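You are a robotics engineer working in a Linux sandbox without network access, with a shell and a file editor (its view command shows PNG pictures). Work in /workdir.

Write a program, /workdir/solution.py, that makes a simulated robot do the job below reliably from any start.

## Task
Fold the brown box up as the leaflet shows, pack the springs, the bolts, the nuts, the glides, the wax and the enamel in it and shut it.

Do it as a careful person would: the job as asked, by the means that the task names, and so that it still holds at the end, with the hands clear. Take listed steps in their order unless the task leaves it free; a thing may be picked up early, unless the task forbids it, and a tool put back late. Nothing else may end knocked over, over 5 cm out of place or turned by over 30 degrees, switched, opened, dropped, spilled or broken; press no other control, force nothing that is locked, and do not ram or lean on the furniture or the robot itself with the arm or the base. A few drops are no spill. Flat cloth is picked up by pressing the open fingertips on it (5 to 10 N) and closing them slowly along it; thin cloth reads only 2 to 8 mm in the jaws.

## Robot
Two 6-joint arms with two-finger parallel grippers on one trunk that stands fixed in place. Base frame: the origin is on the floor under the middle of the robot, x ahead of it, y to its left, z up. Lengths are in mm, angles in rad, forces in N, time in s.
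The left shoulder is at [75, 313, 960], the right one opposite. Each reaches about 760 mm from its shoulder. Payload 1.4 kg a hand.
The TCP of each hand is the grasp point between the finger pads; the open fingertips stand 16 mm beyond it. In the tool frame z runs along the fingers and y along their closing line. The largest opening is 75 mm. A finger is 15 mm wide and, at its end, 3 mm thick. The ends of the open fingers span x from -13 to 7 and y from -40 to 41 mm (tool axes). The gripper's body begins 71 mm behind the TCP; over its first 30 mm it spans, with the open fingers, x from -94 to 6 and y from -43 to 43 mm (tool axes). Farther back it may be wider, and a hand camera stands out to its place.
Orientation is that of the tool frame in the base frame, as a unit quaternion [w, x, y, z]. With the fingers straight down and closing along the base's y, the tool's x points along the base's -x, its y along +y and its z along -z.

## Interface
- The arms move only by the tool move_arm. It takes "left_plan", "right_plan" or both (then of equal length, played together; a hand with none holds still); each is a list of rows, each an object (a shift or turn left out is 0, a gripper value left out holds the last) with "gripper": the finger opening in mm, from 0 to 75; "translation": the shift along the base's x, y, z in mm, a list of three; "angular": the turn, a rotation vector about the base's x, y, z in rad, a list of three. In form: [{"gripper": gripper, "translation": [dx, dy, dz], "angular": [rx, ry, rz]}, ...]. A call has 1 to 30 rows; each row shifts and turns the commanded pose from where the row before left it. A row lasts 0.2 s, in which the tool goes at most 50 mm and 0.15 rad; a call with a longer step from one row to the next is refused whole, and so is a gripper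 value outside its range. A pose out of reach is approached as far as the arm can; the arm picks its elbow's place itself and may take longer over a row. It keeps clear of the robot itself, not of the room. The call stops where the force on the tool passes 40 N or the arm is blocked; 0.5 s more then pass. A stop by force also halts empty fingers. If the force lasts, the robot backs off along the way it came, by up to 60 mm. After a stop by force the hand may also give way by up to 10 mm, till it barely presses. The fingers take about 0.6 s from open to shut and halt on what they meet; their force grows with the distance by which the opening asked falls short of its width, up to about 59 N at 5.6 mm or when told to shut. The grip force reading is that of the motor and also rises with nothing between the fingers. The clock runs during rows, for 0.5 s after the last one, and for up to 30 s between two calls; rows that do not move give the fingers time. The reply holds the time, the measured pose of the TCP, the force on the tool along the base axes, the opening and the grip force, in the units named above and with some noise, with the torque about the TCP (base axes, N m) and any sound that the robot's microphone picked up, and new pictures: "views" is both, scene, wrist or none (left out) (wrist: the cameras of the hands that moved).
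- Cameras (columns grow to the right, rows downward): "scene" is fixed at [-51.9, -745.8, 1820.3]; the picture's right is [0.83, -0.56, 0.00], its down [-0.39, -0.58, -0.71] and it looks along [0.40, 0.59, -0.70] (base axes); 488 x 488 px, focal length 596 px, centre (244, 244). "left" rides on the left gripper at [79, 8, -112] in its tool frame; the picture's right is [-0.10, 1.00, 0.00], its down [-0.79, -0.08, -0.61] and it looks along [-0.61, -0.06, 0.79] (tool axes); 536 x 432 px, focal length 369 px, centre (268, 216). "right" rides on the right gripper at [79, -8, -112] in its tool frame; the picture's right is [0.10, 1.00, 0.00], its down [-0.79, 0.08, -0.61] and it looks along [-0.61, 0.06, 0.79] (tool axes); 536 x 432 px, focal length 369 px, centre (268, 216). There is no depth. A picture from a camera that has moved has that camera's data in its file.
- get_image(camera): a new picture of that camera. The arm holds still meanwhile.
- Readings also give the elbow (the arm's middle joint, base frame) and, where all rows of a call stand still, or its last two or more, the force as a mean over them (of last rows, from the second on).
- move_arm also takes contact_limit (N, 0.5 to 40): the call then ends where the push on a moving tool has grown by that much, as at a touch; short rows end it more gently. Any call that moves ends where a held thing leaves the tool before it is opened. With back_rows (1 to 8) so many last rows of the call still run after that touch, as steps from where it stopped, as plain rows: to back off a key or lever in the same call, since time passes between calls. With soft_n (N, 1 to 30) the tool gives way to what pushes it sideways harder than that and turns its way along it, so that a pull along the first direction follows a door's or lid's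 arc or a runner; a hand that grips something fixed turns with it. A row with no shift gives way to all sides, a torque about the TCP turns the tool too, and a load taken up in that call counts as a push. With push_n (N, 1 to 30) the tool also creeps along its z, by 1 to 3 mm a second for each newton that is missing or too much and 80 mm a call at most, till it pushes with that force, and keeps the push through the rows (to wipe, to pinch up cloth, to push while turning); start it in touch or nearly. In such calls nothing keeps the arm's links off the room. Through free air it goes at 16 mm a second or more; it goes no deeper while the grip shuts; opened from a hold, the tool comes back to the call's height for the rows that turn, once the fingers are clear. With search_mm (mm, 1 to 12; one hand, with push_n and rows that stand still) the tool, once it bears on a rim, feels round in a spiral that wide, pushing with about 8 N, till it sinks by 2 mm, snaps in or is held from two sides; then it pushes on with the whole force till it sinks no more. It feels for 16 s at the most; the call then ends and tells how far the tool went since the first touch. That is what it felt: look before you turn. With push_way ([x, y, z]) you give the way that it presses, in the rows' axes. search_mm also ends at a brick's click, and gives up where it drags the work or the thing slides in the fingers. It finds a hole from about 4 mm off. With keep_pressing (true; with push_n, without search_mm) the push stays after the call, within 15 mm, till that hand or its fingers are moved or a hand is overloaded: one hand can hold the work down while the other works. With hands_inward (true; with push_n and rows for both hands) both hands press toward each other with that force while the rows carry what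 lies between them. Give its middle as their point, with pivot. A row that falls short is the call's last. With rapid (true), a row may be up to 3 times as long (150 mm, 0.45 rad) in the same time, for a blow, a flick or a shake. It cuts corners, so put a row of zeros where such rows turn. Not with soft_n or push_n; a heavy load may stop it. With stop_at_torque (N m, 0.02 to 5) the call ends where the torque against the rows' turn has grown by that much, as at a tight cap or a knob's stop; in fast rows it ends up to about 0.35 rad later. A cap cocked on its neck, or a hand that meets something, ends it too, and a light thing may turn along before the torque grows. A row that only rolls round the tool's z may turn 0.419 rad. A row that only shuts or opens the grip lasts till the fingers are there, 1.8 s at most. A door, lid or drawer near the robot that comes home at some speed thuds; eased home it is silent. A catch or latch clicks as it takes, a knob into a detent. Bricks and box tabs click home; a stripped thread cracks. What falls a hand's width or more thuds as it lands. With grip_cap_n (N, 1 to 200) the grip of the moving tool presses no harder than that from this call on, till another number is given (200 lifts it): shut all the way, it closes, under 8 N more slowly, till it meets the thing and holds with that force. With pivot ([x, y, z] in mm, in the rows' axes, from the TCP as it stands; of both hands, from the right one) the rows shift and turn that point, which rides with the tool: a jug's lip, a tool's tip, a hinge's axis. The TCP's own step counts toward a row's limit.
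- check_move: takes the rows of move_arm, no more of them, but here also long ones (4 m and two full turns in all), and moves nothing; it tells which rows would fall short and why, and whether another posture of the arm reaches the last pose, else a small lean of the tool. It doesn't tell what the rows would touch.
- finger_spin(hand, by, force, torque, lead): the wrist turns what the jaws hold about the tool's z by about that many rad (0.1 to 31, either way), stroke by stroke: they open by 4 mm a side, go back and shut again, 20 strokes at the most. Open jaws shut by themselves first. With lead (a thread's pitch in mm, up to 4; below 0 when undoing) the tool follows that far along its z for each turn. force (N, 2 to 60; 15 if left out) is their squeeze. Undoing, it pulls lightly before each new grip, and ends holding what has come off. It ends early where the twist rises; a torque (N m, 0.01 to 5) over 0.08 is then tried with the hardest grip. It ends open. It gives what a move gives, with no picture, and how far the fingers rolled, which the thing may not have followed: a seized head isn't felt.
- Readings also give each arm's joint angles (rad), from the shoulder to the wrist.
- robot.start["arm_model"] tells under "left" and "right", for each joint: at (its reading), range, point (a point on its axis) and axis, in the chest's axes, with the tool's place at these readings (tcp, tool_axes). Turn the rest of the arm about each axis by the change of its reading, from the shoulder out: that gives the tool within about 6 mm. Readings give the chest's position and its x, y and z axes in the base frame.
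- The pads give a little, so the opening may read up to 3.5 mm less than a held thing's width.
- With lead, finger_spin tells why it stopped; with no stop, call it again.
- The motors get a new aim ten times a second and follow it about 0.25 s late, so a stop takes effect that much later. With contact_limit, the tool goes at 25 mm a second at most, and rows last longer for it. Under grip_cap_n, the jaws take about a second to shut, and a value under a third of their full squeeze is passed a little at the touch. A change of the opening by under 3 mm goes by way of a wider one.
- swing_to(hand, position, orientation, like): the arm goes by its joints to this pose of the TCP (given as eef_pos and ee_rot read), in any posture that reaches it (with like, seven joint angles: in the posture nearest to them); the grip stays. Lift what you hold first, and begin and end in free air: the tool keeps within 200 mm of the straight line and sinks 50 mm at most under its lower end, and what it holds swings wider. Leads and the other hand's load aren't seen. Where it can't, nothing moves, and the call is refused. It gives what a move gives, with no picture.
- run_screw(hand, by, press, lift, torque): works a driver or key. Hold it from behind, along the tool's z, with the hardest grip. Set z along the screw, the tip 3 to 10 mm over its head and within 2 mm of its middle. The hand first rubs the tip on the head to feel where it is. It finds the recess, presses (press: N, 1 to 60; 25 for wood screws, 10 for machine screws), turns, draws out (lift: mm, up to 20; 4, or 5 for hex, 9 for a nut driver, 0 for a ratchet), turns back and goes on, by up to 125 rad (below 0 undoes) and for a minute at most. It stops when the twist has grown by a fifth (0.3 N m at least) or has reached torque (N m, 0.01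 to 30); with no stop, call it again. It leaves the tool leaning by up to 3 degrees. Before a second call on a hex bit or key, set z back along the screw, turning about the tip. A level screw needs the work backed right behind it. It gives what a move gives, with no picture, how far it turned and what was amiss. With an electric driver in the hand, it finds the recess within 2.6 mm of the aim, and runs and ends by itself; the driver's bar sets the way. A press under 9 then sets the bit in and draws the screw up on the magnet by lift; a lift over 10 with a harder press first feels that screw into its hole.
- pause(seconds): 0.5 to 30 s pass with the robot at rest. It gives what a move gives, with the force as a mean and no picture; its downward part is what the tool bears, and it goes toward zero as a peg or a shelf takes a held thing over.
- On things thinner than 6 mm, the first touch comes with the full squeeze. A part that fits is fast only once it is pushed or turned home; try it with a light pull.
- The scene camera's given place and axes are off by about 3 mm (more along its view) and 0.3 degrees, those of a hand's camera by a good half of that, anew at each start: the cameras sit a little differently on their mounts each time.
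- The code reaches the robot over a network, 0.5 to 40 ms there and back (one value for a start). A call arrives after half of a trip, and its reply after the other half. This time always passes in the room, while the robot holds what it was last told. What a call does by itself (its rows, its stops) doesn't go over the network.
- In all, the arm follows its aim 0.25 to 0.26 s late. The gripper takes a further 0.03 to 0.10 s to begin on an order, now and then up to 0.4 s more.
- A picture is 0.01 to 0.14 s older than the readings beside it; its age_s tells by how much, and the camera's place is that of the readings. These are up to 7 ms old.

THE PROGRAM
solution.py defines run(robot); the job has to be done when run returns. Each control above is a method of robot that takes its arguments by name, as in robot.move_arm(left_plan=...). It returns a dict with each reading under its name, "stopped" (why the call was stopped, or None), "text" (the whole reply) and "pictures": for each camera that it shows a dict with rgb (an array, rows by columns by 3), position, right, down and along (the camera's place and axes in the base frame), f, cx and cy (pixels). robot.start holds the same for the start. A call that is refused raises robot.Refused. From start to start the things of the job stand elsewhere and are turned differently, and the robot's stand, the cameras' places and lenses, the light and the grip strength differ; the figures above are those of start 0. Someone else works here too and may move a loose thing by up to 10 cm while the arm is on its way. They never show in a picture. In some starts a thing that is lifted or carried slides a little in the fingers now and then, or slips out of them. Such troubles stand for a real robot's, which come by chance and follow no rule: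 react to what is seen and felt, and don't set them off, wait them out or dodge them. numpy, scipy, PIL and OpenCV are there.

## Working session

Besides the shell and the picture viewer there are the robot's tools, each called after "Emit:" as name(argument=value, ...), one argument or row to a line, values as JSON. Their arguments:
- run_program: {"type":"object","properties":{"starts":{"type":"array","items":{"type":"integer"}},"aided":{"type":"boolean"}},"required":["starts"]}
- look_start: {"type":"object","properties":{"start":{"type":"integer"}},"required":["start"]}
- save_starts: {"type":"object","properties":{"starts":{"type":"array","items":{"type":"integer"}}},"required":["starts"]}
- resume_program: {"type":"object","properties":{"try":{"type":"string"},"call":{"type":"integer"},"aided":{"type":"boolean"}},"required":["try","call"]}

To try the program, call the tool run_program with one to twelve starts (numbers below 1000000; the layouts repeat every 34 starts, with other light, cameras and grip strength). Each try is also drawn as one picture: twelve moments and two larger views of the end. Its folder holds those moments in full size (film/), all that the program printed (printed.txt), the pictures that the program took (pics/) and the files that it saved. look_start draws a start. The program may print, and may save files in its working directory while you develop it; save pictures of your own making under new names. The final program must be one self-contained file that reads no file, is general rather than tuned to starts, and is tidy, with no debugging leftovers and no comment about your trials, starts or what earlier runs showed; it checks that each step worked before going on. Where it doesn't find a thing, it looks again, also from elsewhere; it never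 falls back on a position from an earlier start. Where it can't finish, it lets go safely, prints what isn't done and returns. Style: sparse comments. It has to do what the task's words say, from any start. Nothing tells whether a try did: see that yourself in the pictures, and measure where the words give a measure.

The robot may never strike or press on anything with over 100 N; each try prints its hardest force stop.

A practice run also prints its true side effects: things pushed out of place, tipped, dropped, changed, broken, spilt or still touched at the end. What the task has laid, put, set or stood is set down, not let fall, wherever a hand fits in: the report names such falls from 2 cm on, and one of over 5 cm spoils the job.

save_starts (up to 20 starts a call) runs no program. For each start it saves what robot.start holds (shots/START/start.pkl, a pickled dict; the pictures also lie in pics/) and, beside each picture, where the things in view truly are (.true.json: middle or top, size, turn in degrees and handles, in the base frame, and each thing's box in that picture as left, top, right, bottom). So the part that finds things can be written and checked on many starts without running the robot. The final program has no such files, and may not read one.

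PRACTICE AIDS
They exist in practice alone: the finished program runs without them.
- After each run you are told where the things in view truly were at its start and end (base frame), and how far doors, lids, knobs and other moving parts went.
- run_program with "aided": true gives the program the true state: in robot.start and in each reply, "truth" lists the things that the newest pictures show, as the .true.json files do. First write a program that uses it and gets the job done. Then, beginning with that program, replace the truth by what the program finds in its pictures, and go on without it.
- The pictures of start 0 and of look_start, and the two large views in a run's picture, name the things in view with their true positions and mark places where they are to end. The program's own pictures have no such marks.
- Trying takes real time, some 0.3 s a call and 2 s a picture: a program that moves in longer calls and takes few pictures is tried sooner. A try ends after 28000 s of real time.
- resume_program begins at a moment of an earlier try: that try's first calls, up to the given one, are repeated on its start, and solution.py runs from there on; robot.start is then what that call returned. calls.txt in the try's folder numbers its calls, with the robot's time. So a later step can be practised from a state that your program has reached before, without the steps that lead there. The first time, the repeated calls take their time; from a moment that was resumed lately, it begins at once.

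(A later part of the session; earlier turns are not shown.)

```bash
cd /workdir/dev; ls; wc -l kin.py state.py rig3.py box.py see.py items.py eyes.py plan.py bench.py pack.py fold.py debug.py main_dev.py harness.py; cat b.sh
```

```text
aided.py
b.sh
bench.py
box.py
build.sh
c52.pkl
c52.py
cache52.py
cal_004_start1.pkl
cal_004_start11.pkl
cals.py
d1.py
d2.py
d3.py
d4.py
d5.py
d6.py
d7.py
debug.py
dry.py
ed.py
exp1.py
exp2.py
exp3.py
exp4.py
exp5.py
exp6.py
exp7.py
exp8.py
exp9.py
exp_cal.py
exp_grip.py
eyes.py
fit0.py
fold.py
fold1.py
hand.py
harness.py
items.py
kin.py
lib.py
lk.py
looks
main.py
main_dev.py
mkres.py
mkstate.py
mock.py
mont.py
old
p.sh
pack.py
plan.py
raw.py
rect.py
replay.py
res
rig0.py
rig1.py
rig2.py
rig3.py
rigmod.py
s.sh
see.py
state.py
steps.py
stops.py
t1.py
t10.py
t11.py
t12.py
t13.py
t14.py
t15.py
t16.py
t17.py
t18.py
t19.py
t2.py
t20.py
t21.py
t22.py
t23.py
t24.py
t25.py
t26.py
t27.py
t28.py
t29.py
t3.py
t30.py
t31.py
t32.py
t33.py
t34.py
t35.py
t36.py
t37.py
t38.py
t39.py
t4.py
t40.py
t5.py
t6.py
t7.py
t8.py
t9.py
tools.py
truthitems.py
v.py
    82 kin.py
     4 state.py
   217 rig3.py
   128 box.py
   312 see.py
   189 items.py
    79 eyes.py
    92 plan.py
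   164 bench.py
   400 pack.py
   642 fold.py
    51 debug.py
    37 main_dev.py
    56 harness.py
  2453 total
#!/bin/bash
cd /workdir/dev; python3 mkstate.py "$@"; ./build.sh kin.py state.py rig3.py box.py see.py items.py eyes.py plan.py bench.py pack.py fold.py debug.py main_dev.py harness.py
```

```bash
cd /workdir/dev; sed -n 1,330p fold.py
```

```text
ACROSS, ON_LID = (150, 125, 100), (100, 125)
# flap: how far from its crease the blank is held, the angle it is bent to, and the least angle it should then keep
BENDS = {'far': (ACROSS, 150, 86), 'near': (ACROSS, 150, 86), 'far wing': (ON_LID, 156, 87), 'near wing': (ON_LID, 156, 87), 'flap': (ON_LID, 130, 65)}
EARS = ('far front ear', 'near back ear', 'near front ear', 'far back ear')
Y = vec(0, 1, 0)


def lowest_corner(R):
    return -6 * np.clip(R[2, 0] * 8, -1, 1)


def ranges(name):
    """Guesses at how work on a flap may have left it: creases with the angles that they can have."""
    if name in ('back', 'lid'):
        return [{'lid': (deg, deg), 'back': (deg // 2, 96)} for deg in (0, 18, 36, 54)] + [{'back': (89, 89), 'lid': (40, 98)}]
    if name == 'front':
        return [{'top': (top, top), 'inner': (inner, inner), 'front': (top // 2, 96)} for top, inner in ((0, 0), (20, 10), (50, 15), (50, 40), (70, 60), (85, 95))]
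    return [{name: (-50 * (name in EARS), 124), **{ear: (-46, 10) for ear in EARS if PARTS[ear][0] == name}}]


def places_on(name):
    """Where along a flap's edge a finger can work."""
    return (0, -25, 25) if name == 'front' else (0, -20, 20, -38, 38) if 'wing' in name else (0, -30, 30, -60, 60)


class Folder(Packer):
    """Folds the blank with one hand while the other holds it down."""

    def hold(self, s, w):
        self.park(OTHER[s])
        self.travel(s, w, grip_cap_n=10)
        self.rig.reach(s, w.slack().by(UP * 8), tol=2, step=25)
        self.rig.go({s: [w.slack(), w]}, step=6, rot=.04, rest=2)

    def unhold(self, s, w):
        self.park(OTHER[s])
        self.rig.go({s: [w.slack(), w.slack().by(UP * 15)]}, step=8, rot=.05)

    def inspect(self, name):
        """Takes a fresh look at a flap with the nearer hand."""
        spot = vec(0, 130, 40) if name in ('back', 'lid') else vec(*crease(self.angle, name)[0][:2], 25)
        s = 'left' if (self.rig.F @ spot + self.rig.o)[1] > 0 else 'right'
        guesses = [{other: limits for other, limits in guess.items() if other == name or other not in EARS or self.angle[other] < 30} for guess in ranges(name)]
        with suppress(Trouble):
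            self.look_at(s, spot, 0, 15, (-35, 0, 150))
            return self.look(s, *guesses)
        self.seek_box()
        self.look_at(s, spot, 30, 15, (-35, 0, 150))
        return self.look(s, *guesses)

    def confirm(self, s, name, held, seen):
        """Ends the work on a flap, and sees it from a better place if the last picture leaves doubt."""
        self.unhold(OTHER[s], held)
        if seen.support[name] < 2.2:
            self.inspect(name)

    def attempt(self, step, name, *args):
        """Carries out a step on a flap; if it breaks off, frees the hands and sees how the flap stands."""
        try:
            step(name, *args)
        except Trouble as why:
            print(f'{name}: {why}')
            self.withdraw()
            self.inspect(name)

    def lean_on(self, s, ways, held, **kw):
        """Moves the working hand while the holding hand takes up half of its sideways push."""
        hands = {s: ways, OTHER[s]: [held.but(force=held.force - w.force * (.5, .5, 0)) for w in ways]}
        for _ in range(6):
            if self.rig.go(hands, **{'step': 6, 'rot': .05, **kw}):
                return
            if not self.rig.slipped:
                break
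            hands = {side: path[-1:] for side, path in hands.items()}
        raise Trouble('a hand was stopped')

    def trace(self, s, way, marks, held, cap=8, bear=8):
        """Follows a path against the card, adding the sideways push that it takes and riding up over what bears too hard."""
        rig, extra, lift = self.rig, vec(0, 0, 0), 0
        for a, b in zip(marks, marks[1:]):
            ways = [way(k).by(UP * lift) for k in np.linspace(a, b, 3)[1:]]
            self.lean_on(s, [w.but(force=w.force + extra) for w in ways], held, step=4, rest=1)
            w = ways[-1]
            rig.show(f'{b:.2f} extra {extra} lift {lift:.1f}', s)  #D
            lag = (w.p - rig.here(s, w.at, True).p) * (1, 1, 0)
            if np.linalg.norm(lag) > 22:
                raise Trouble('the card does not give')
            total = w.force + extra + .15 * lag
            extra = total * min(1, cap / np.hypot(*total[:2]).clip(.1)) ** vec(1, 1, 0) - w.force
            lift = max(0, lift + (-rig.push(s, w.at)[2] - bear) / 3)
        return w

    def plan_flap(self, name, make, marks, tilts, depths, force, shapes, skip):
        """The working hand, its way for each fold angle and the holding hand's way.

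        make(place, R, tilt) gives the ways on offer; tilts has the cost of each tilt."""
        H, u, _ = crease(self.angle, name)
        axis, placed = np.cross(u, UP), {deg: self.shape(**{name: deg}) for deg in marks}

        def options():
            for s, place, facing, lean, tilt in product(SIGN, places_on(name), (1, -1), (0, -12, 12, -24, 24), tilts):
                way = make(place, swivel(u, lean) @ aim(-UP, axis * facing), tilt)
                path = [(way(deg), placed[deg]) for deg in marks] + [(way(marks[0], 0).by(UP * 100), placed[marks[0]])]
                yield abs(lean) / 6 + tilts[tilt] + abs(place) / 40 + 4 * self.tried.count((name, len(marks), s, place)), s, path, (place, way)

        def spots(payload):
            for depth, across in product(depths, (0, -30, 30, -60, 60)):
                if abs(across - payload[0]) <= 45:
                    yield abs(across - payload[0]) / 8, tuple(np.round(H - u * depth + axis * across + UP * 1.5, 1))
        room, s, (place, way), held = self.planner().pair(options(), spots, [placed[marks[k]] for k in shapes], force, skip=skip)
        print('  plan', name, s, f'room {room:.1f} place', place, 'z', way(0).R[:, 2] * 57, 'x', way(0).R[:, 0], 'hold', held.p, held.R[:, 2] * 57, held.R[:, 0])  #D
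        self.tried.append((name, len(marks), s, place))
        return s, way, held

    def raise_edge(self, name, depths, top=32, force=8):
        """Lifts a flat flap by its cut edge. The finger leans ahead of the card, or the edge would slip off its tip."""
        rig, (H, u, _) = self.rig, crease(self.angle, name)
        axis = np.cross(u, UP)
        L, ahead, end = (109.5, 2, 'inner') if name == 'front' else (span(name), -5, name)

        def make(place, R0, tilt):
            def way(deg, f=force, down=0, bite=2.5):
                edge = H + axis * place + swivel(axis, deg) @ (L * u + 1.5 * UP)
                at = (lowest_corner(R0), -np.sign(R0[:, 1] @ u) * (2.5 + .21 * bite), 16 - bite)
                return Way(edge, swivel(axis, max(tilt, deg + ahead)) @ R0, 0, -u * f - UP * down, at)
            return way
        s, way, held = self.plan_flap(name, make, (0, top), {6: 0, 12: 2, 18: 7, 24: 14}, depths, 20, (0,), [name, 'top', 'inner'])
        self.hold(OTHER[s], held)
        self.travel(s, way(0).by(u * 7), grip_cap_n=10)
        self.look(s)
        for push in (force, force + 1.5, force + 3):
            Q, t = self.shape()[end]
            bite = np.clip((Q @ (H + L * u + 1.5 * UP) + t)[2] - .5, 2.5, 9)
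            start = np.degrees(np.arcsin((bite - 2.5) / L))
            rig.reach(s, way(start, 0, 0, bite).by(u * 7 + UP * 6), step=20)
            self.lean_on(s, [way(start, 0, down, bite).by(u * 6) for down in (0, 3)], held, step=3, rest=2)
            rig.show('down', s)  #D
            self.lean_on(s, [way(start, push + 1, 3, bite)], held, rest=3)
            rig.show('push', s)  #D
            stages = np.linspace(start, top, 4)
            for a, deg in zip(stages, stages[1:]):
                self.lean_on(s, [way(k, push, 0, bite) for k in ((a + deg) / 2, deg)], held, step=3, rot=.03, rest=2)
                rig.show(f'{deg:.0f}', s)  #D
                if (rig.here(s, rig.goal[s].at, True).p - way(deg).p) @ u < -12:
                    self.lean_on(s, [way(deg, 0).by(UP * 15), way(deg, 0).by(UP * 15 + u * 14)], held)
                    self.look(s)
                    break
            else:
                rig.wait(8)
                back = [way(deg * k, f * push, 0, bite) for k, f in ((.8, .6), (.6, .3), (.45, 0))]
                self.lean_on(s, back + [back[-1].by(u * 12), back[-1].by(u * 14 + UP * 25)], held, step=5, rot=.04)
                self.angle[name] = 11 if name == 'front' else 15
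                self.look(s, {name: (9, 21)})
                self.angle[name] = max(self.angle[name], 9)
                break
        self.unhold(OTHER[s], held)

    def fold_over(self, name, depths, final, least):
        """Pushes a raised flap up and over, far enough for it to spring back to upright."""
        (H, u, _), first = crease(self.angle, name), self.angle[name]
        axis, L = np.cross(u, UP), span(name)
        bite = min(15, L * np.sin(np.radians(first)) - 1.5)

        def make(place, R0, tilt):
            x, face, flat = lowest_corner(R0), -np.sign(R0[:, 1] @ u), 102 + tilt

            def way(deg, f=1):
                Q, R = swivel(axis, deg), swivel(axis, tilt) @ R0
                force = f * np.interp(deg, (45, 70, 100, 150), (5.5 + tilt / 6, 5, 4, 3.5)) * (Q @ UP if deg > 90 else -u)
                if deg > flat:
                    return Way(H + axis * place + Q @ ((L - np.interp(deg - flat, (5, 30), (bite, 15))) * u - 1.5 * UP), R, 0, force, (x, face * 3, 16))
                return Way(H + axis * place + Q @ (L * u - 1.5 * UP), R, 0, force, (x, face * (3 + .21 * bite), 16 - bite))
            return way
        s, way, held = self.plan_flap(name, make, (first, 90, final), {0: 0, 8: 2.5, 16: 5.5, 24: 9}, depths, 18, (1, 2), [name])
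        self.hold(OTHER[s], held)
        self.travel(s, way(first).by(u * 9), grip_cap_n=10)
        self.look(s)
        goal = final
        for _ in range(3):
            reached = self.bend(s, name, way, goal, held)
            seen = self.look(s, *ranges(name))
            if not 50 < self.angle[name] < least or seen.support[name] < 1.5:
                break
            goal = min(reached + min(final - self.angle[name] / .6, 14), final + 16)
        self.confirm(s, name, held, seen)

    def bend(self, s, name, way, final, held):
        """Drives a flap to an angle and dwells there, pushing harder while it lags. Gives the angle reached."""
        rig, (H, u, _) = self.rig, crease(self.angle, name)
        deg = now = reached = self.angle[name]
        outside = way(deg, 0).by(u * 9 + UP)
        rig.reach(s, [outside.by(UP * 40), outside], step=20, tol=1.5)
        self.lean_on(s, [way(deg, 0), way(deg)], held, rest=1)
        extra, dwell = 0, [8, 4, 2, 1]
        for _ in range(22):
            was, deg = deg, np.clip(now + 13, deg, min(final, deg + (14 if deg < 115 else 10)))
            ways = [way(k) for k in ((was + deg) / 2, deg)]
            self.lean_on(s, [w.but(force=w.force + unit(w.force) * extra) for w in ways], held, step=4, rest=1 + (deg > 115))
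            w = ways[-1]
            if deg == final and (w.p - rig.here(s, w.at, True).p) @ unit(w.force) < 2:
                rig.wait(dwell.pop())
            tip = rig.here(s, w.at, True).p
            lag = (w.p - tip) @ unit(w.force)
            now = deg - np.degrees(lag / np.hypot((tip - H) @ u, tip[2] - H[2])) if deg > 90 else deg
            reached = max(reached, now)
            rig.show(f'{deg:.0f} now {now:.0f} extra {extra:.1f}', s)  #D
            if not dwell or lag < -24:
                break
            extra = np.clip(extra + lag * np.interp(deg, (110, 150), (.2, .55)), -2.5 * (deg > 125), 8)
        peek(self, s, name)  #D
        clear = way(90, 0).by(u * 14)
        if lag < -24:
            self.lean_on(s, [rig.here(s).by(UP * 70), clear.by(UP * 55)], held, step=10)
        else:
            self.lean_on(s, [way(k, (k - 90) / 90) for k in np.linspace(deg - 8, 90, 5)] + [clear, clear.by(UP * 55)], held, step=10)
        self.angle[name] = max(.6 * reached, self.angle[name])
        return reached

    def fold_ear(self, name, final):
        rig, (_, hinge, u, _) = self.rig, PARTS[name]
        m, n, start = np.sign(hinge[0]), u[1], -56
        shape_at = lru_cache(None)(lambda deg: self.shape(**{name: deg}))

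        def options():
            for s, yaw, (tilt, toward) in product(SIGN, range(0, 360, 30), [(0, 0), *product((15, 30), (45, 90, 135, 180))]):
                R = swivel(np.cross(level(toward) * (-m, -n, 0), UP), tilt) @ aim(-UP, level(yaw))

                def way(deg, f=1, R=R):
                    # the ear's corner must not come into the gap between the fingers
                    lean = max(0, shape_at(deg)[name][0] @ u @ R[:, 2] / R[2, 2])
                    spot = m * np.interp(deg, (90, final), (130, 113)), hinge[1] + n * (49 - 22 * lean)
                    return touching(shape_at(deg), name, spot, R, f * max(deg, 0) / 100)
                path = [(way(deg), shape_at(deg)) for deg in (final, 115, 90, 10, start)]
                high = np.average([w.p[2] for w, _ in path], weights=(4, 0, 2, 3, 0)) - 20
                yield high / 3.5 + tilt / 20 + 3 * self.tried.count((name, s, yaw)), s, path, (yaw, way)
        spots = [(0, (x, -n * y, 3)) for x in (0, -m * 40) for y in (0, 40)]
        room, s, (yaw, way), held = self.planner().pair(options(), lambda _: spots, [shape_at(90), shape_at(final)], 18, skip=[name], clear_of_tip=0)
        self.tried.append((name, s, yaw))
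        print('  plan', name, s, f'room {room:.1f} z', way(0).R[:, 2] * 57, 'x', way(0).R[:, 0], 'contact', vec(way(10).p[2], way(90).p[2], way(final).p[2]), 'hold', held.p, held.R[:, 2] * 57, held.R[:, 0])  #D
        self.hold(OTHER[s], held)
        self.travel(s, way(start), grip_cap_n=10)
        self.look(s)
        shape_at.cache_clear()
        rig.reach(s, way(start), step=20, tol=2)
        rig.show('pre', s)  #D
        self.lean_on(s, [way(deg) for deg in np.linspace(start, final, 16)[1:]], held, rest=2)
        rig.show('over', s)  #D
        rig.wait(12)
        peek(self, s, name)  #D
        self.lean_on(s, [way(deg, max(0, deg - 90) / 60) for deg in np.linspace(final - 10, 70, 8)] + [way(70, 0).by(UP * 70)], held, step=10)
        self.angle[name] = 87
        self.confirm(s, name, held, self.look(s, *ranges(name)))

    def seat_side(self, side):
        """Presses on the top edge of an ear till it stands on the floor, which brings its side wall upright."""
        rig, m = self.rig, np.sign(PARTS[side][1][0])

        def options():
            for s, (end, n), facing, tilt in product(SIGN, (('front', 1), ('back', -1)), (1, -1), (0, -15, 15)):
                name = f'{side} {end} ear'

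                def way(deg, name=name, n=n, R=ry(np.radians(tilt)) @ aim(-UP, (0, facing, 0))):
                    Q, t = self.shape(**{side: deg})[name]
                    return Way(Q @ (m * 152.8, n * 122, 1.5) + t, R, 0)
                yield abs(tilt) / 5 + abs(self.angle[name] - 90) / 3, s, [(way(91), self.shape(**{side: 91}))], way
        found = self.planner().best(options())
        if not found:
            raise Trouble('no room for the hand')
        *_, s, _, way = found[0]
        print('  plan seat', side, found[0][:4])  #D
        self.park(OTHER[s])
        self.travel(s, way(self.angle[side]), grip_cap_n=10)
        self.look(s)
        above, down = way(self.angle[side]), way(91)
        rig.reach(s, above.by(UP * 6), tol=1.5, step=20)
        rig.go({s: [above, down.but(force=(0, 0, -5))]}, step=3, rest=3)
        rig.wait(6)
        rig.show('seated', s)  #D
        peek(self, s, side)  #D
        rig.go({s: [down, down.by(UP * 15), down.by(UP * 50)]}, step=8)
        self.look(s, {side: (60, 100)})

    def roll_front(self, name):
        """Pushes the raised inner wall up and over the ears; the outer finger takes the front wall along, and the jaws shut on both."""
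        rig = self.rig
        front, bend = self.angle['front'], self.angle['top'] + self.angle['inner']
        Q, t = self.shape()['inner']
        bite = min(16, (Q @ (0, 206.3, 0) + t)[2] - 4) if bend < 60 else 16
        # front wall, both top creases, tilt, opening, the fingertip's distance from the edge, push along y and z
        marks = np.array([(front, bend, 10, 0, bite, -2, 0), (front + 12, bend + 12, 18, 0, bite, -3, 0), (55, 16, 28, 0, bite, -2, 1),
                          (90, 14, 30, 0, bite, -2, 0), (91, 30, 30, 32, 16, -3, -1), (91, 50, 32, 60, 16, -3, -2), (91, 72, 32, 56, 16, -2, -3),
                          (90, 92, 28, 48, 16, -2, -4), (90, 114, 12, 44, 16, -1, -4), (90, 134, 0, 36, 16, -1, -3), (90, 148, -11, 32, 16, -1, -1),
                          (90, 92, 42, 24, 40, -2, -5)], float)
        # a wall that is already bent over is taken up again with open jaws
        first, run_up = (6, 45) if bend > 60 else (0, 9)
        if not first:
            marks[:, :2] = np.clip(marks[:, :2], marks[0, :2], (91, 148))

        def shape_at(k):
            a, b = [np.interp(k, range(len(marks)), marks[:, i]) for i in (0, 1)]
            top = min(max(b / 2, b - 12), 90)
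            return self.shape(front=a, top=top, inner=b - top)

        def make(place, R0):
            face = -np.sign(R0[1, 1])

            def way(k):
                _, _, tilt, grip, depth, fy, fz = [np.interp(k, range(len(marks)), c) for c in marks.T]
                R, (Q, t) = rx(-np.radians(tilt)) @ R0, shape_at(k)['inner']
                grip = 4 * round(grip / 4)
                if np.degrees(np.arctan2(Q[2, 1], Q[1, 1])) % 360 < 102 - tilt:
                    return Way(Q @ (place, 206.3, 0) + t, R, grip, (0, fy, fz), (lowest_corner(R0), face * (grip / 2 + 3 + .21 * depth), 16 - depth))
                return Way(Q @ (place, 206.3 - depth, -1.5) + t, R, grip, (0, fy, fz), (lowest_corner(R0), face * (grip / 2 + 1.5), 14.5))
            return way

        def options():
            for s, place, facing, lean in product(SIGN, (0, -25, 25), (1, -1), (0, -12, 12, -24, 24)):
                way = make(place, swivel(Y, lean) @ aim(-UP, (facing, 0, 0)))
                yield abs(lean) / 6 + abs(place) / 10, s, [(way(k), shape_at(k)) for k in (first, max(first, 3), 6, 10, 11)], way
        spots = [(0, (x, y, 3)) for x in (0, -30, 30) for y in (-45, -20)]
        room, s, way, held = self.planner().pair(options(), lambda _: spots, [self.shape(front=90, top=90, inner=0)], 20, skip=['inner', 'top', 'front'])
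        print('  plan roll', s, f'room {room:.1f} z', way(0).R[:, 2] * 57, 'x', way(0).R[:, 0], way(0).p, 'hold', held.p, held.R[:, 2] * 57, held.R[:, 0])  #D
        self.hold(OTHER[s], held)
        self.travel(s, way(first).by(Y * run_up), height=130, grip_cap_n=30)
        self.look(s)
        rig.reach(s, way(first).slack().by(Y * run_up), step=20, tol=1.5)
        rig.sounds.clear()
        self.trace(s, way, np.r_[first:6:.5, 6:7.1:.25], held)
```

```bash
cd /workdir/dev; sed -n 330,642p fold.py
```

```text
        self.trace(s, way, np.r_[first:6:.5, 6:7.1:.25], held)
        peek(self, s, name)  #D
        self.flatten_top(s, way(7), way(11), 27 if first else 16, held)
        end = self.trace(s, way, np.r_[7:10.1:.25], held)
        peek(self, s, name)  #D
        self.lock_front(s, end.p[0], rx(np.radians(-11)) @ end.R, held)
        self.unhold(OTHER[s], held)

    def flatten_top(self, s, wide, narrow, force, held):
        """Presses close to the wall top, so that its own crease takes the bend and the ears go down under it."""
        rig = self.rig
        ways = [Way(wide.p + (narrow.p - wide.p) * k, turn(log(narrow.R @ wide.R.T) * k) @ wide.R, wide.grip + (narrow.grip - wide.grip) * k,
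                    narrow.force, wide.at + (narrow.at - wide.at) * k) for k in np.linspace(0, 1, 7)]
        self.lean_on(s, ways[1:], held, rest=2)
        rig.show('narrow', s), peek(self, s, 'front')  #D
        self.lean_on(s, [narrow.by(-UP * 5).but(force=(0, -2, -force))], held, step=3, rest=2)
        rig.wait(8)
        rig.show('flat', s), peek(self, s, 'front')  #D
        self.lean_on(s, [w.by(UP * 5).but(force=(0, -2, 0)) for w in ways[::-1]], held, rest=1)
        rig.show('wide', s), peek(self, s, 'front')  #D

    def lock_front(self, s, x, upright, held):
        """Shuts the jaws on the front wall and the inner wall and presses them down till the tabs click."""
        rig = self.rig

        def astride(lean, width):
            return Way((x, 97.8, 55), rx(np.radians(lean)) @ upright, 0, at=(0, np.sign(upright[1, 1]) * width / 2, -16))
        for squeeze in (4, 10, 15):
            self.lean_on(s, [astride(13, 28).but(grip=30)], held, rest=2)
            self.lean_on(s, [astride(13, 24)], held, rest=6, grip_cap_n=25)
            rig.show(f'shut {rig.last[s + "_grip_width"]}', s)  #D
            if rig.last[s + '_grip_width'] < 1:
                raise Trouble('the wall is not between the jaws')
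            self.lean_on(s, [astride(1 + 12 * k, 9 + 15 * k) for k in np.linspace(1, 0, 9)[1:]], held, rest=2)
            rig.show(f'rolled {rig.last[s + "_grip_width"]}', s)  #D
            self.lean_on(s, [astride(1, 9)], held, rest=8, grip_cap_n=squeeze)
            self.lean_on(s, [astride(1, 9).by(-UP * 8)], held, step=2, rest=2)
            rig.show('down', s)  #D
            peek(self, s, 'front')  #D
            if self.locked():
                break
        free = astride(0, 9).but(grip=30)
        self.lean_on(s, [free], held, rest=3)
        self.lean_on(s, [free.by(UP * 45), free.by(UP * 70).but(grip=0)], held, step=15)
        self.angle.update(front=90, top=85, inner=95)
        self.look(s, *([] if self.locked() else ranges('front')))
        if self.angle['front'] > 80 and self.angle['inner'] > 70:
            for place in (x,) if self.locked() else (x, -45, 45):
                top = Way((place, 92.9, 56.5), upright, 0)
                rig.reach(s, top.by(UP * 6))
                self.lean_on(s, [top, top.but(force=(0, 0, -15))], held, step=2, rest=5)
                rig.show('press', s)  #D
                self.lean_on(s, [top, top.by(UP * 12)], held)

    def locked(self):
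        return self.rig.sounds.count('click') >= 2

    def on_front_wall(self):
        """The left hand's press on the top of the front wall, leaning out of the lid's way."""
        def options():
            for place, facing, lean in product((0, -35, 35), (1, -1), (0, -12, 12, -24, 24)):
                R0 = ry(np.radians(lean)) @ aim(-UP, (facing, 0, 0))
                w = Way((place, 92.5, 56.6), rx(np.radians(-25)) @ R0, 0, (0, -4, -20), (lowest_corner(R0), np.sign(R0[1, 1]) * 3, 16))
                tuck = Way((place, 80, 62), rx(np.radians(-10)) @ R0, 0)
                yield abs(lean) / 6 + abs(place) / 20, 'left', [(w, {}), (tuck, {})], (w, R0)
        found = self.planner().best(options())
        if not found:
            raise Trouble('no room for the left hand')
        *_, cloud, (w, R0) = found[0]
        return w, R0, cloud

    def best_beside(self, options, cloud, **kw):
        rated = [(min(room, (ball_gap(cloud, points) - 12) / 1.5) - cost, way) for _, room, cost, _, points, way in self.planner().best(options, **kw)]
        if not rated:
            raise Trouble('no room for the right hand')
        print('  plan beside', max(r[0] for r in rated))  #D
        return max(rated, key=lambda r: r[0])[1]

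    def lift_lid(self, name, top=70):
        """Lifts the lid by a wing, far enough for it to stay off the board, while a finger on the contents keeps the box down."""
        rig, s = self.rig, 'right'

        def options():
            for facing, lean, tilt in product((1, -1), (0, -8, 8), (0, 10, 20)):
                def way(deg, grip=0, R0=ry(np.radians(lean + self.angle['near wing'] - 90)) @ aim(-UP, (0, facing, 0)), tilt=tilt):
                    Q, t = self.shape(back=deg, lid=0)['near wing']
                    return Way(Q @ (-128, -262, 1.5) + t, rx(-np.radians(tilt * deg / top)) @ R0, grip, at=(0, 0, 8))
                yield abs(lean) / 3, s, [(way(deg), self.shape(back=deg, lid=0)) for deg in (0, top / 2, top)], way
        plans = []
        for item in self.packed.values():
            with suppress(Trouble):
                spot = (*item.c[:2], item.skin()[:, 2].max())
                room, _, way, held = self.planner(item.name).pair(options(), lambda _: [(0, spot)], [self.shape(back=top, lid=0)], 14, skip=['near wing'], clear_of_tip=20)
                plans.append((room - max(spot[1], -20) / 6 - item.tilt() / 3 - (spot[2] > 30) * 4, way, held))
        if not plans:
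            raise Trouble('no room for the hands')
        score, way, held = max(plans, key=lambda plan: plan[0])
        print('  plan lift', f'room {score:.1f} z', way(top).R[:, 2] * 57, 'hold', held.p, held.R[:, 2] * 57, held.R[:, 0])  #D
        self.park(s)
        self.travel('left', held, grip_cap_n=10)
        self.look('left')
        rig.reach('left', held.slack().by(UP * 18), tol=2, step=25)
        held = held.by(UP * self.lower('left', held.slack(), 18))
        rig.go({'left': held}, rest=2)
        rig.show('held', 'left')  #D
        self.travel(s, way(self.angle['back'], 30), grip_cap_n=8)
        self.look(s)
        w = way(self.angle['back'], 30)
        rig.reach(s, backed(w, 35), step=20, tol=2)
        rig.reach(s, w, step=10, tol=2)
        rig.go({s: w.but(grip=0)}, rest=7)
        rig.show(f'grip {rig.last[s + "_grip_width"]}', s)  #D
        if rig.last[s + '_grip_width'] > 1:
            self.lean_on(s, [way(deg) for deg in np.linspace(self.angle['back'], top, 13)[1:]], held, step=12, rot=.06, rest=2)
            rig.wait(8)
            rig.show(f'up {rig.last[s + "_grip_width"]}', s), rig.show('up', 'left')  #D
            self.lean_on(s, [way(deg) for deg in np.linspace(top, top * .6, 5)[1:]], held, step=15, rot=.08, rest=1)
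            w, self.angle['back'] = way(top * .6, 40), .62 * top - 8
        rig.go({s: w}, rest=3)
        rig.go({s: w.by(UP * 70)}, step=20)
        self.unhold('left', held)
        self.travel('left', self.on_front_wall()[0], rest=2)
        self.look('left', {'back': (0, 56)})

    def lid_angle(self):
        """How far the lid's end has come round; 180 is shut."""
        _, y, z = crease(self.angle, 'flap')[0]
        return (np.degrees(np.arctan2(z - 54.6, -96.6 - y)) + 90) % 360 - 90

    def shut_lid(self, name):
        """Pushes the lid up and over with one finger while the other comes to back the box."""
        rig, s = self.rig, 'right'
        held, R0, cloud = self.on_front_wall()

        def options():
            for place, facing, lean in product((0, -20, 20), (1, -1), (0, -12, 12, -24, 24)):
                def way(deg, f=1, x=held.p[0] + place, R0=ry(np.radians(lean)) @ aim(-UP, (facing, 0, 0))):
                    reach, grip = np.interp(deg, (45, 110), (165, 60)), 8 * round(np.interp(deg, (50, 110), (0, 9)))
                    R = rx(np.radians(np.interp(deg, (15, 50, 158, 180), (48, 37, 37, 22)))) @ R0
                    placed = self.shape(back=min(deg, 90), lid=max(deg - 90, 0))
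                    return touching(placed, 'lid', (x, -149.7 - reach), R, f * 200 / (reach + 53 * (deg < 90)), grip=grip)
                yield abs(lean) / 6 + abs(place) / 10, s, [(way(deg), {}) for deg in (8, 60, 90, 120, 160, 180)], way
        way = self.best_beside(options(), cloud)
        self.park(s)
        now = rig.here('left', held.at)
        if np.linalg.norm(now.p - held.p) > 8 or np.linalg.norm(now.R - held.R) > .2:
            self.hold('left', held)
        first = way(8, 0)
        self.travel(s, first.by(-Y * 70), height=80, grip_cap_n=60)
        rig.go({s: [first.by(-Y * 70), first]}, step=20, rest=2)
        for a, b in ((8, 50), (50, 110), (110, 140), (140, 154)):
            if not rig.go({s: [way(deg) for deg in np.linspace(a, b, 10)[1:]]}, step=15, rest=2):
                raise Trouble('the lid does not come over')
            rig.show(f'{b}', s)  #D
        self.tuck(way, held, R0)

    def tuck(self, way, held, R0):
        """The left hand pushes the flap in behind the front wall as the right lowers the lid, then presses the lid home."""
        rig, ahead = self.rig, 0

        def finger(deg, f, out=0):
            hinge = crease({**self.angle, 'back': 90, 'lid': deg - 90}, 'flap')[0]
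            return Way((held.p[0], hinge[1] + 1.5 + out, hinge[2] - 26), rx(np.radians(-10)) @ R0, 0, (0, -f, 0), (lowest_corner(R0), -np.sign(R0[1, 1]) * 3, 16))

        def both(deg, f, out=0, **kw):
            w = way(deg - ahead)
            if not rig.go({'left': finger(deg, f, out), 'right': w.but(force=w.force + (0, f, 0))}, **kw):
                raise Trouble('a hand was stopped')
            rig.show(f'{deg}', 'right'), rig.show(f'{deg}', 'left')  #D

        def gauge(deg):
            self.angle.update(back=90, lid=deg - 90)
            if self.look('left', {'lid': (deg - 102, deg - 78), 'flap': (50, 116)}, loaded=True).share < .5:
                raise Trouble('the lid has not come over')
            return .7 * np.clip(self.lid_angle() - deg, -4, 4)
        rig.go({'left': [held.slack(), held.slack().by((0, 25, 8)), finger(159, 0, 45)]}, step=8, rest=1)
        both(159, 0, 45, step=3, rest=3)
        ahead += gauge(159)
        both(160, 1, 18, step=5, rest=1)
        both(160, 7, step=4, rest=4)
        both(165, 7, step=2, rest=3)
        ahead += max(gauge(165), -2)
        both(168.5, 7, step=2, rest=3)
        both(169.5, 0, 25, step=6, rest=2)
        peek(self, 'left', 'lid')  #D
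        w = way(179 - ahead, 2)
        rig.go({'right': [way(175 - ahead, 2), w]}, step=2, rest=3)
        rig.show('shut', 'right')  #D
        peek(self, 'left', 'lid')  #D
        press = Way((held.p[0], 70, 55.5), R0, 0, (0, 0, -4))
        rig.go({'left': [finger(169.5, 0, 25).by(UP * 25), press.slack().by(UP * 25), press]}, step=5, rest=3)
        rig.show('press', 'left')  #D
        rig.wait(20)
        rig.go({'right': [w.slack(), w.slack().by((0, -15, 15)), w.slack().by((0, -60, 80))]}, step=8)
        self.park('right')
        rig.go({'left': press.slack().by(UP * 20)}, step=8)
        self.angle.update(back=89, lid=91, flap=88)
        self.look_at('left', vec(0, 60, 55), 0, 15, (-35, 0, 150))
        rig.wait(5)
        self.look('left', {}, {'lid': (50, 98)})
        if self.contents_show():
            self.angle.update(back=55, lid=50, flap=75)
            self.look('left', *ranges('lid')[:-1])

    def contents_show(self):
        rig = self.rig
        views = Shot(rig, 'left').view(rig.cal['left']), self.scene_view()
        places = [place for view in views for name in HUES for place, *_ in outlines(view, name, self.board, BOARD_TOP + 20)]
        return any(abs((place - rig.o) @ rig.F).max() < 85 for place in places)

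    def stand_up(self, *names):
        """Raises flaps, then bends them till they stay upright."""
        for again in range(4):
            for name in names:
                if self.angle[name] <= 8:
                    self.attempt(self.raise_edge, name, BENDS[name][0])
            for name in names:
                if 8 < self.angle[name] < BENDS[name][2] - 3 and (again > 1 or min(self.angle[other] for other in names) > 8):
                    self.attempt(self.fold_over, name, *BENDS[name])
        for name in names:
            if self.angle[name] < BENDS[name][2] - 14:
                raise Trouble(f'the {name} does not stay up')

    def in_the_way(self, item, shift):
        """Whether the box, slid by shift, would push an item."""
        foot = item.skin() * (1, 1, 0) + UP * 1.5
        on_lid = within(PARTS['lid'][3], item.c[None])[0]
        return not on_lid and min(panel_gap(foot - shift * k, self.shape()) for k in (.25, .5, .75, 1)) < 4

    def slide_box(self, shift):
        rig, planner = self.rig, self.planner()
        spots = vec(-60, -85, 3), vec(-20, -60, 3), vec(0, -20, 3)
        offers = [(min(room, planner.room(s, w.by(shift), {})[0]) - lean, s, w) for s in SIGN for room, lean, w, _ in planner.holds(s, spots, [self.shape()], 8)]
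        _, s, w = max(offers, key=lambda offer: offer[0])
        self.hold(s, w)
        start, pull = rig.here(s, w.at, True).p, vec(0, 0, 0)
        for k in np.linspace(0, 1, int(np.linalg.norm(shift) / 9) + 3)[1:]:
            rig.go({s: w.by(shift * k).but(force=w.force + pull)}, step=3, rest=2)
            pull += (start + shift * k - rig.here(s, w.at, True).p) * (.2, .2, 0)
            pull *= min(1, 8 / max(np.linalg.norm(pull), .1))
            rig.show(f'drag {pull}', s)  #D
        now = vec(*rig.here(s, w.at, True).p[:2], 3)
        self.unhold(s, w.but(p=now))
        rig.o = rig.o + rig.F @ ((now - start) * (1, 1, 0))

    def draw_near(self, slack):
        """Slides the box on the board to where the arms reach all of it, if it lies farther off than the slack. What is in its way is set aside first."""
        rig, (x, y, z) = self.rig, self.board[0]
        for _ in range(2):
            shift = (vec(np.clip(432, x - 60, x), y, z) - rig.o) @ rig.F
            if np.linalg.norm(shift) < slack:
                return
            print('  plan slide', shift)  #D
            for name, item in self.loose.items():
                if item and self.in_the_way(item.into(rig.o, rig.F), shift):
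                    self.carry(name, LAY_BY['left' if item.c[1] > 0 else 'right'], lambda item, _: not self.in_the_way(item, shift))
            self.slide_box(shift)
            self.seek_box()
            for name, item in self.loose.items():
                if item and panel_gap(item.into(rig.o, rig.F).skin(), self.shape()) < 6:
                    self.locate(name)

    def fold_sides(self):
        """The side with the least room for the hands goes first."""
        self.draw_near(34)
        self.stand_up(*(('near', 'far') if self.rig.o[0] < 425 else ('far', 'near')))

    def fold_ears(self):
        for more in (0, 3, 6, 6):
            for name in EARS:
                if self.angle[name] < 77:
                    self.draw_near(38)
                    self.attempt(self.fold_ear, name, 142 + more)
            for side in ('far', 'near'):
                if self.angle[side] < 72 and max(self.angle[f'{side} {end} ear'] for end in ('front', 'back')) > 60:
                    self.attempt(self.seat_side, side)
                elif self.angle[side] < 72:
                    self.stand_up(side)
        for name in EARS:
            if self.angle[name] < 60:
                raise Trouble(f'the {name} does not stay in')
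        for side in ('far', 'near') * 2:
            if self.angle[side] < 85:
                self.attempt(self.seat_side, side)

    def fold_front(self):
        for _ in range(6):
            if self.angle['front'] <= 7:
                self.attempt(self.raise_edge, 'front', (140, 115), 36, 6)
            if self.angle['front'] > 7:
                self.attempt(self.roll_front, 'front')
            if self.locked():
                self.angle.update({'front': 90, 'top': 88, 'inner': 92, 'near': 89, 'far': 89, 'near front ear': 90, 'far front ear': 90})
                self.latched = {'front', 'top', 'inner', 'near', 'far', 'near front ear', 'far front ear'}
                return
        raise Trouble('the front wall does not lock')

    def fill(self):
        self.draw_near(20)
        self.pack_all()

    def fold_lid_flaps(self):
        self.stand_up('far wing', 'near wing', 'flap')

    def close(self):
        for _ in range(5):
            if self.lid_angle() < 0:
                self.attempt(self.lift_lid, 'back')
            if self.lid_angle() >= 0:
                self.attempt(self.shut_lid, 'lid')
            if self.lid_angle() > 176:
                return
        raise Trouble('the lid does not stay shut')
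```

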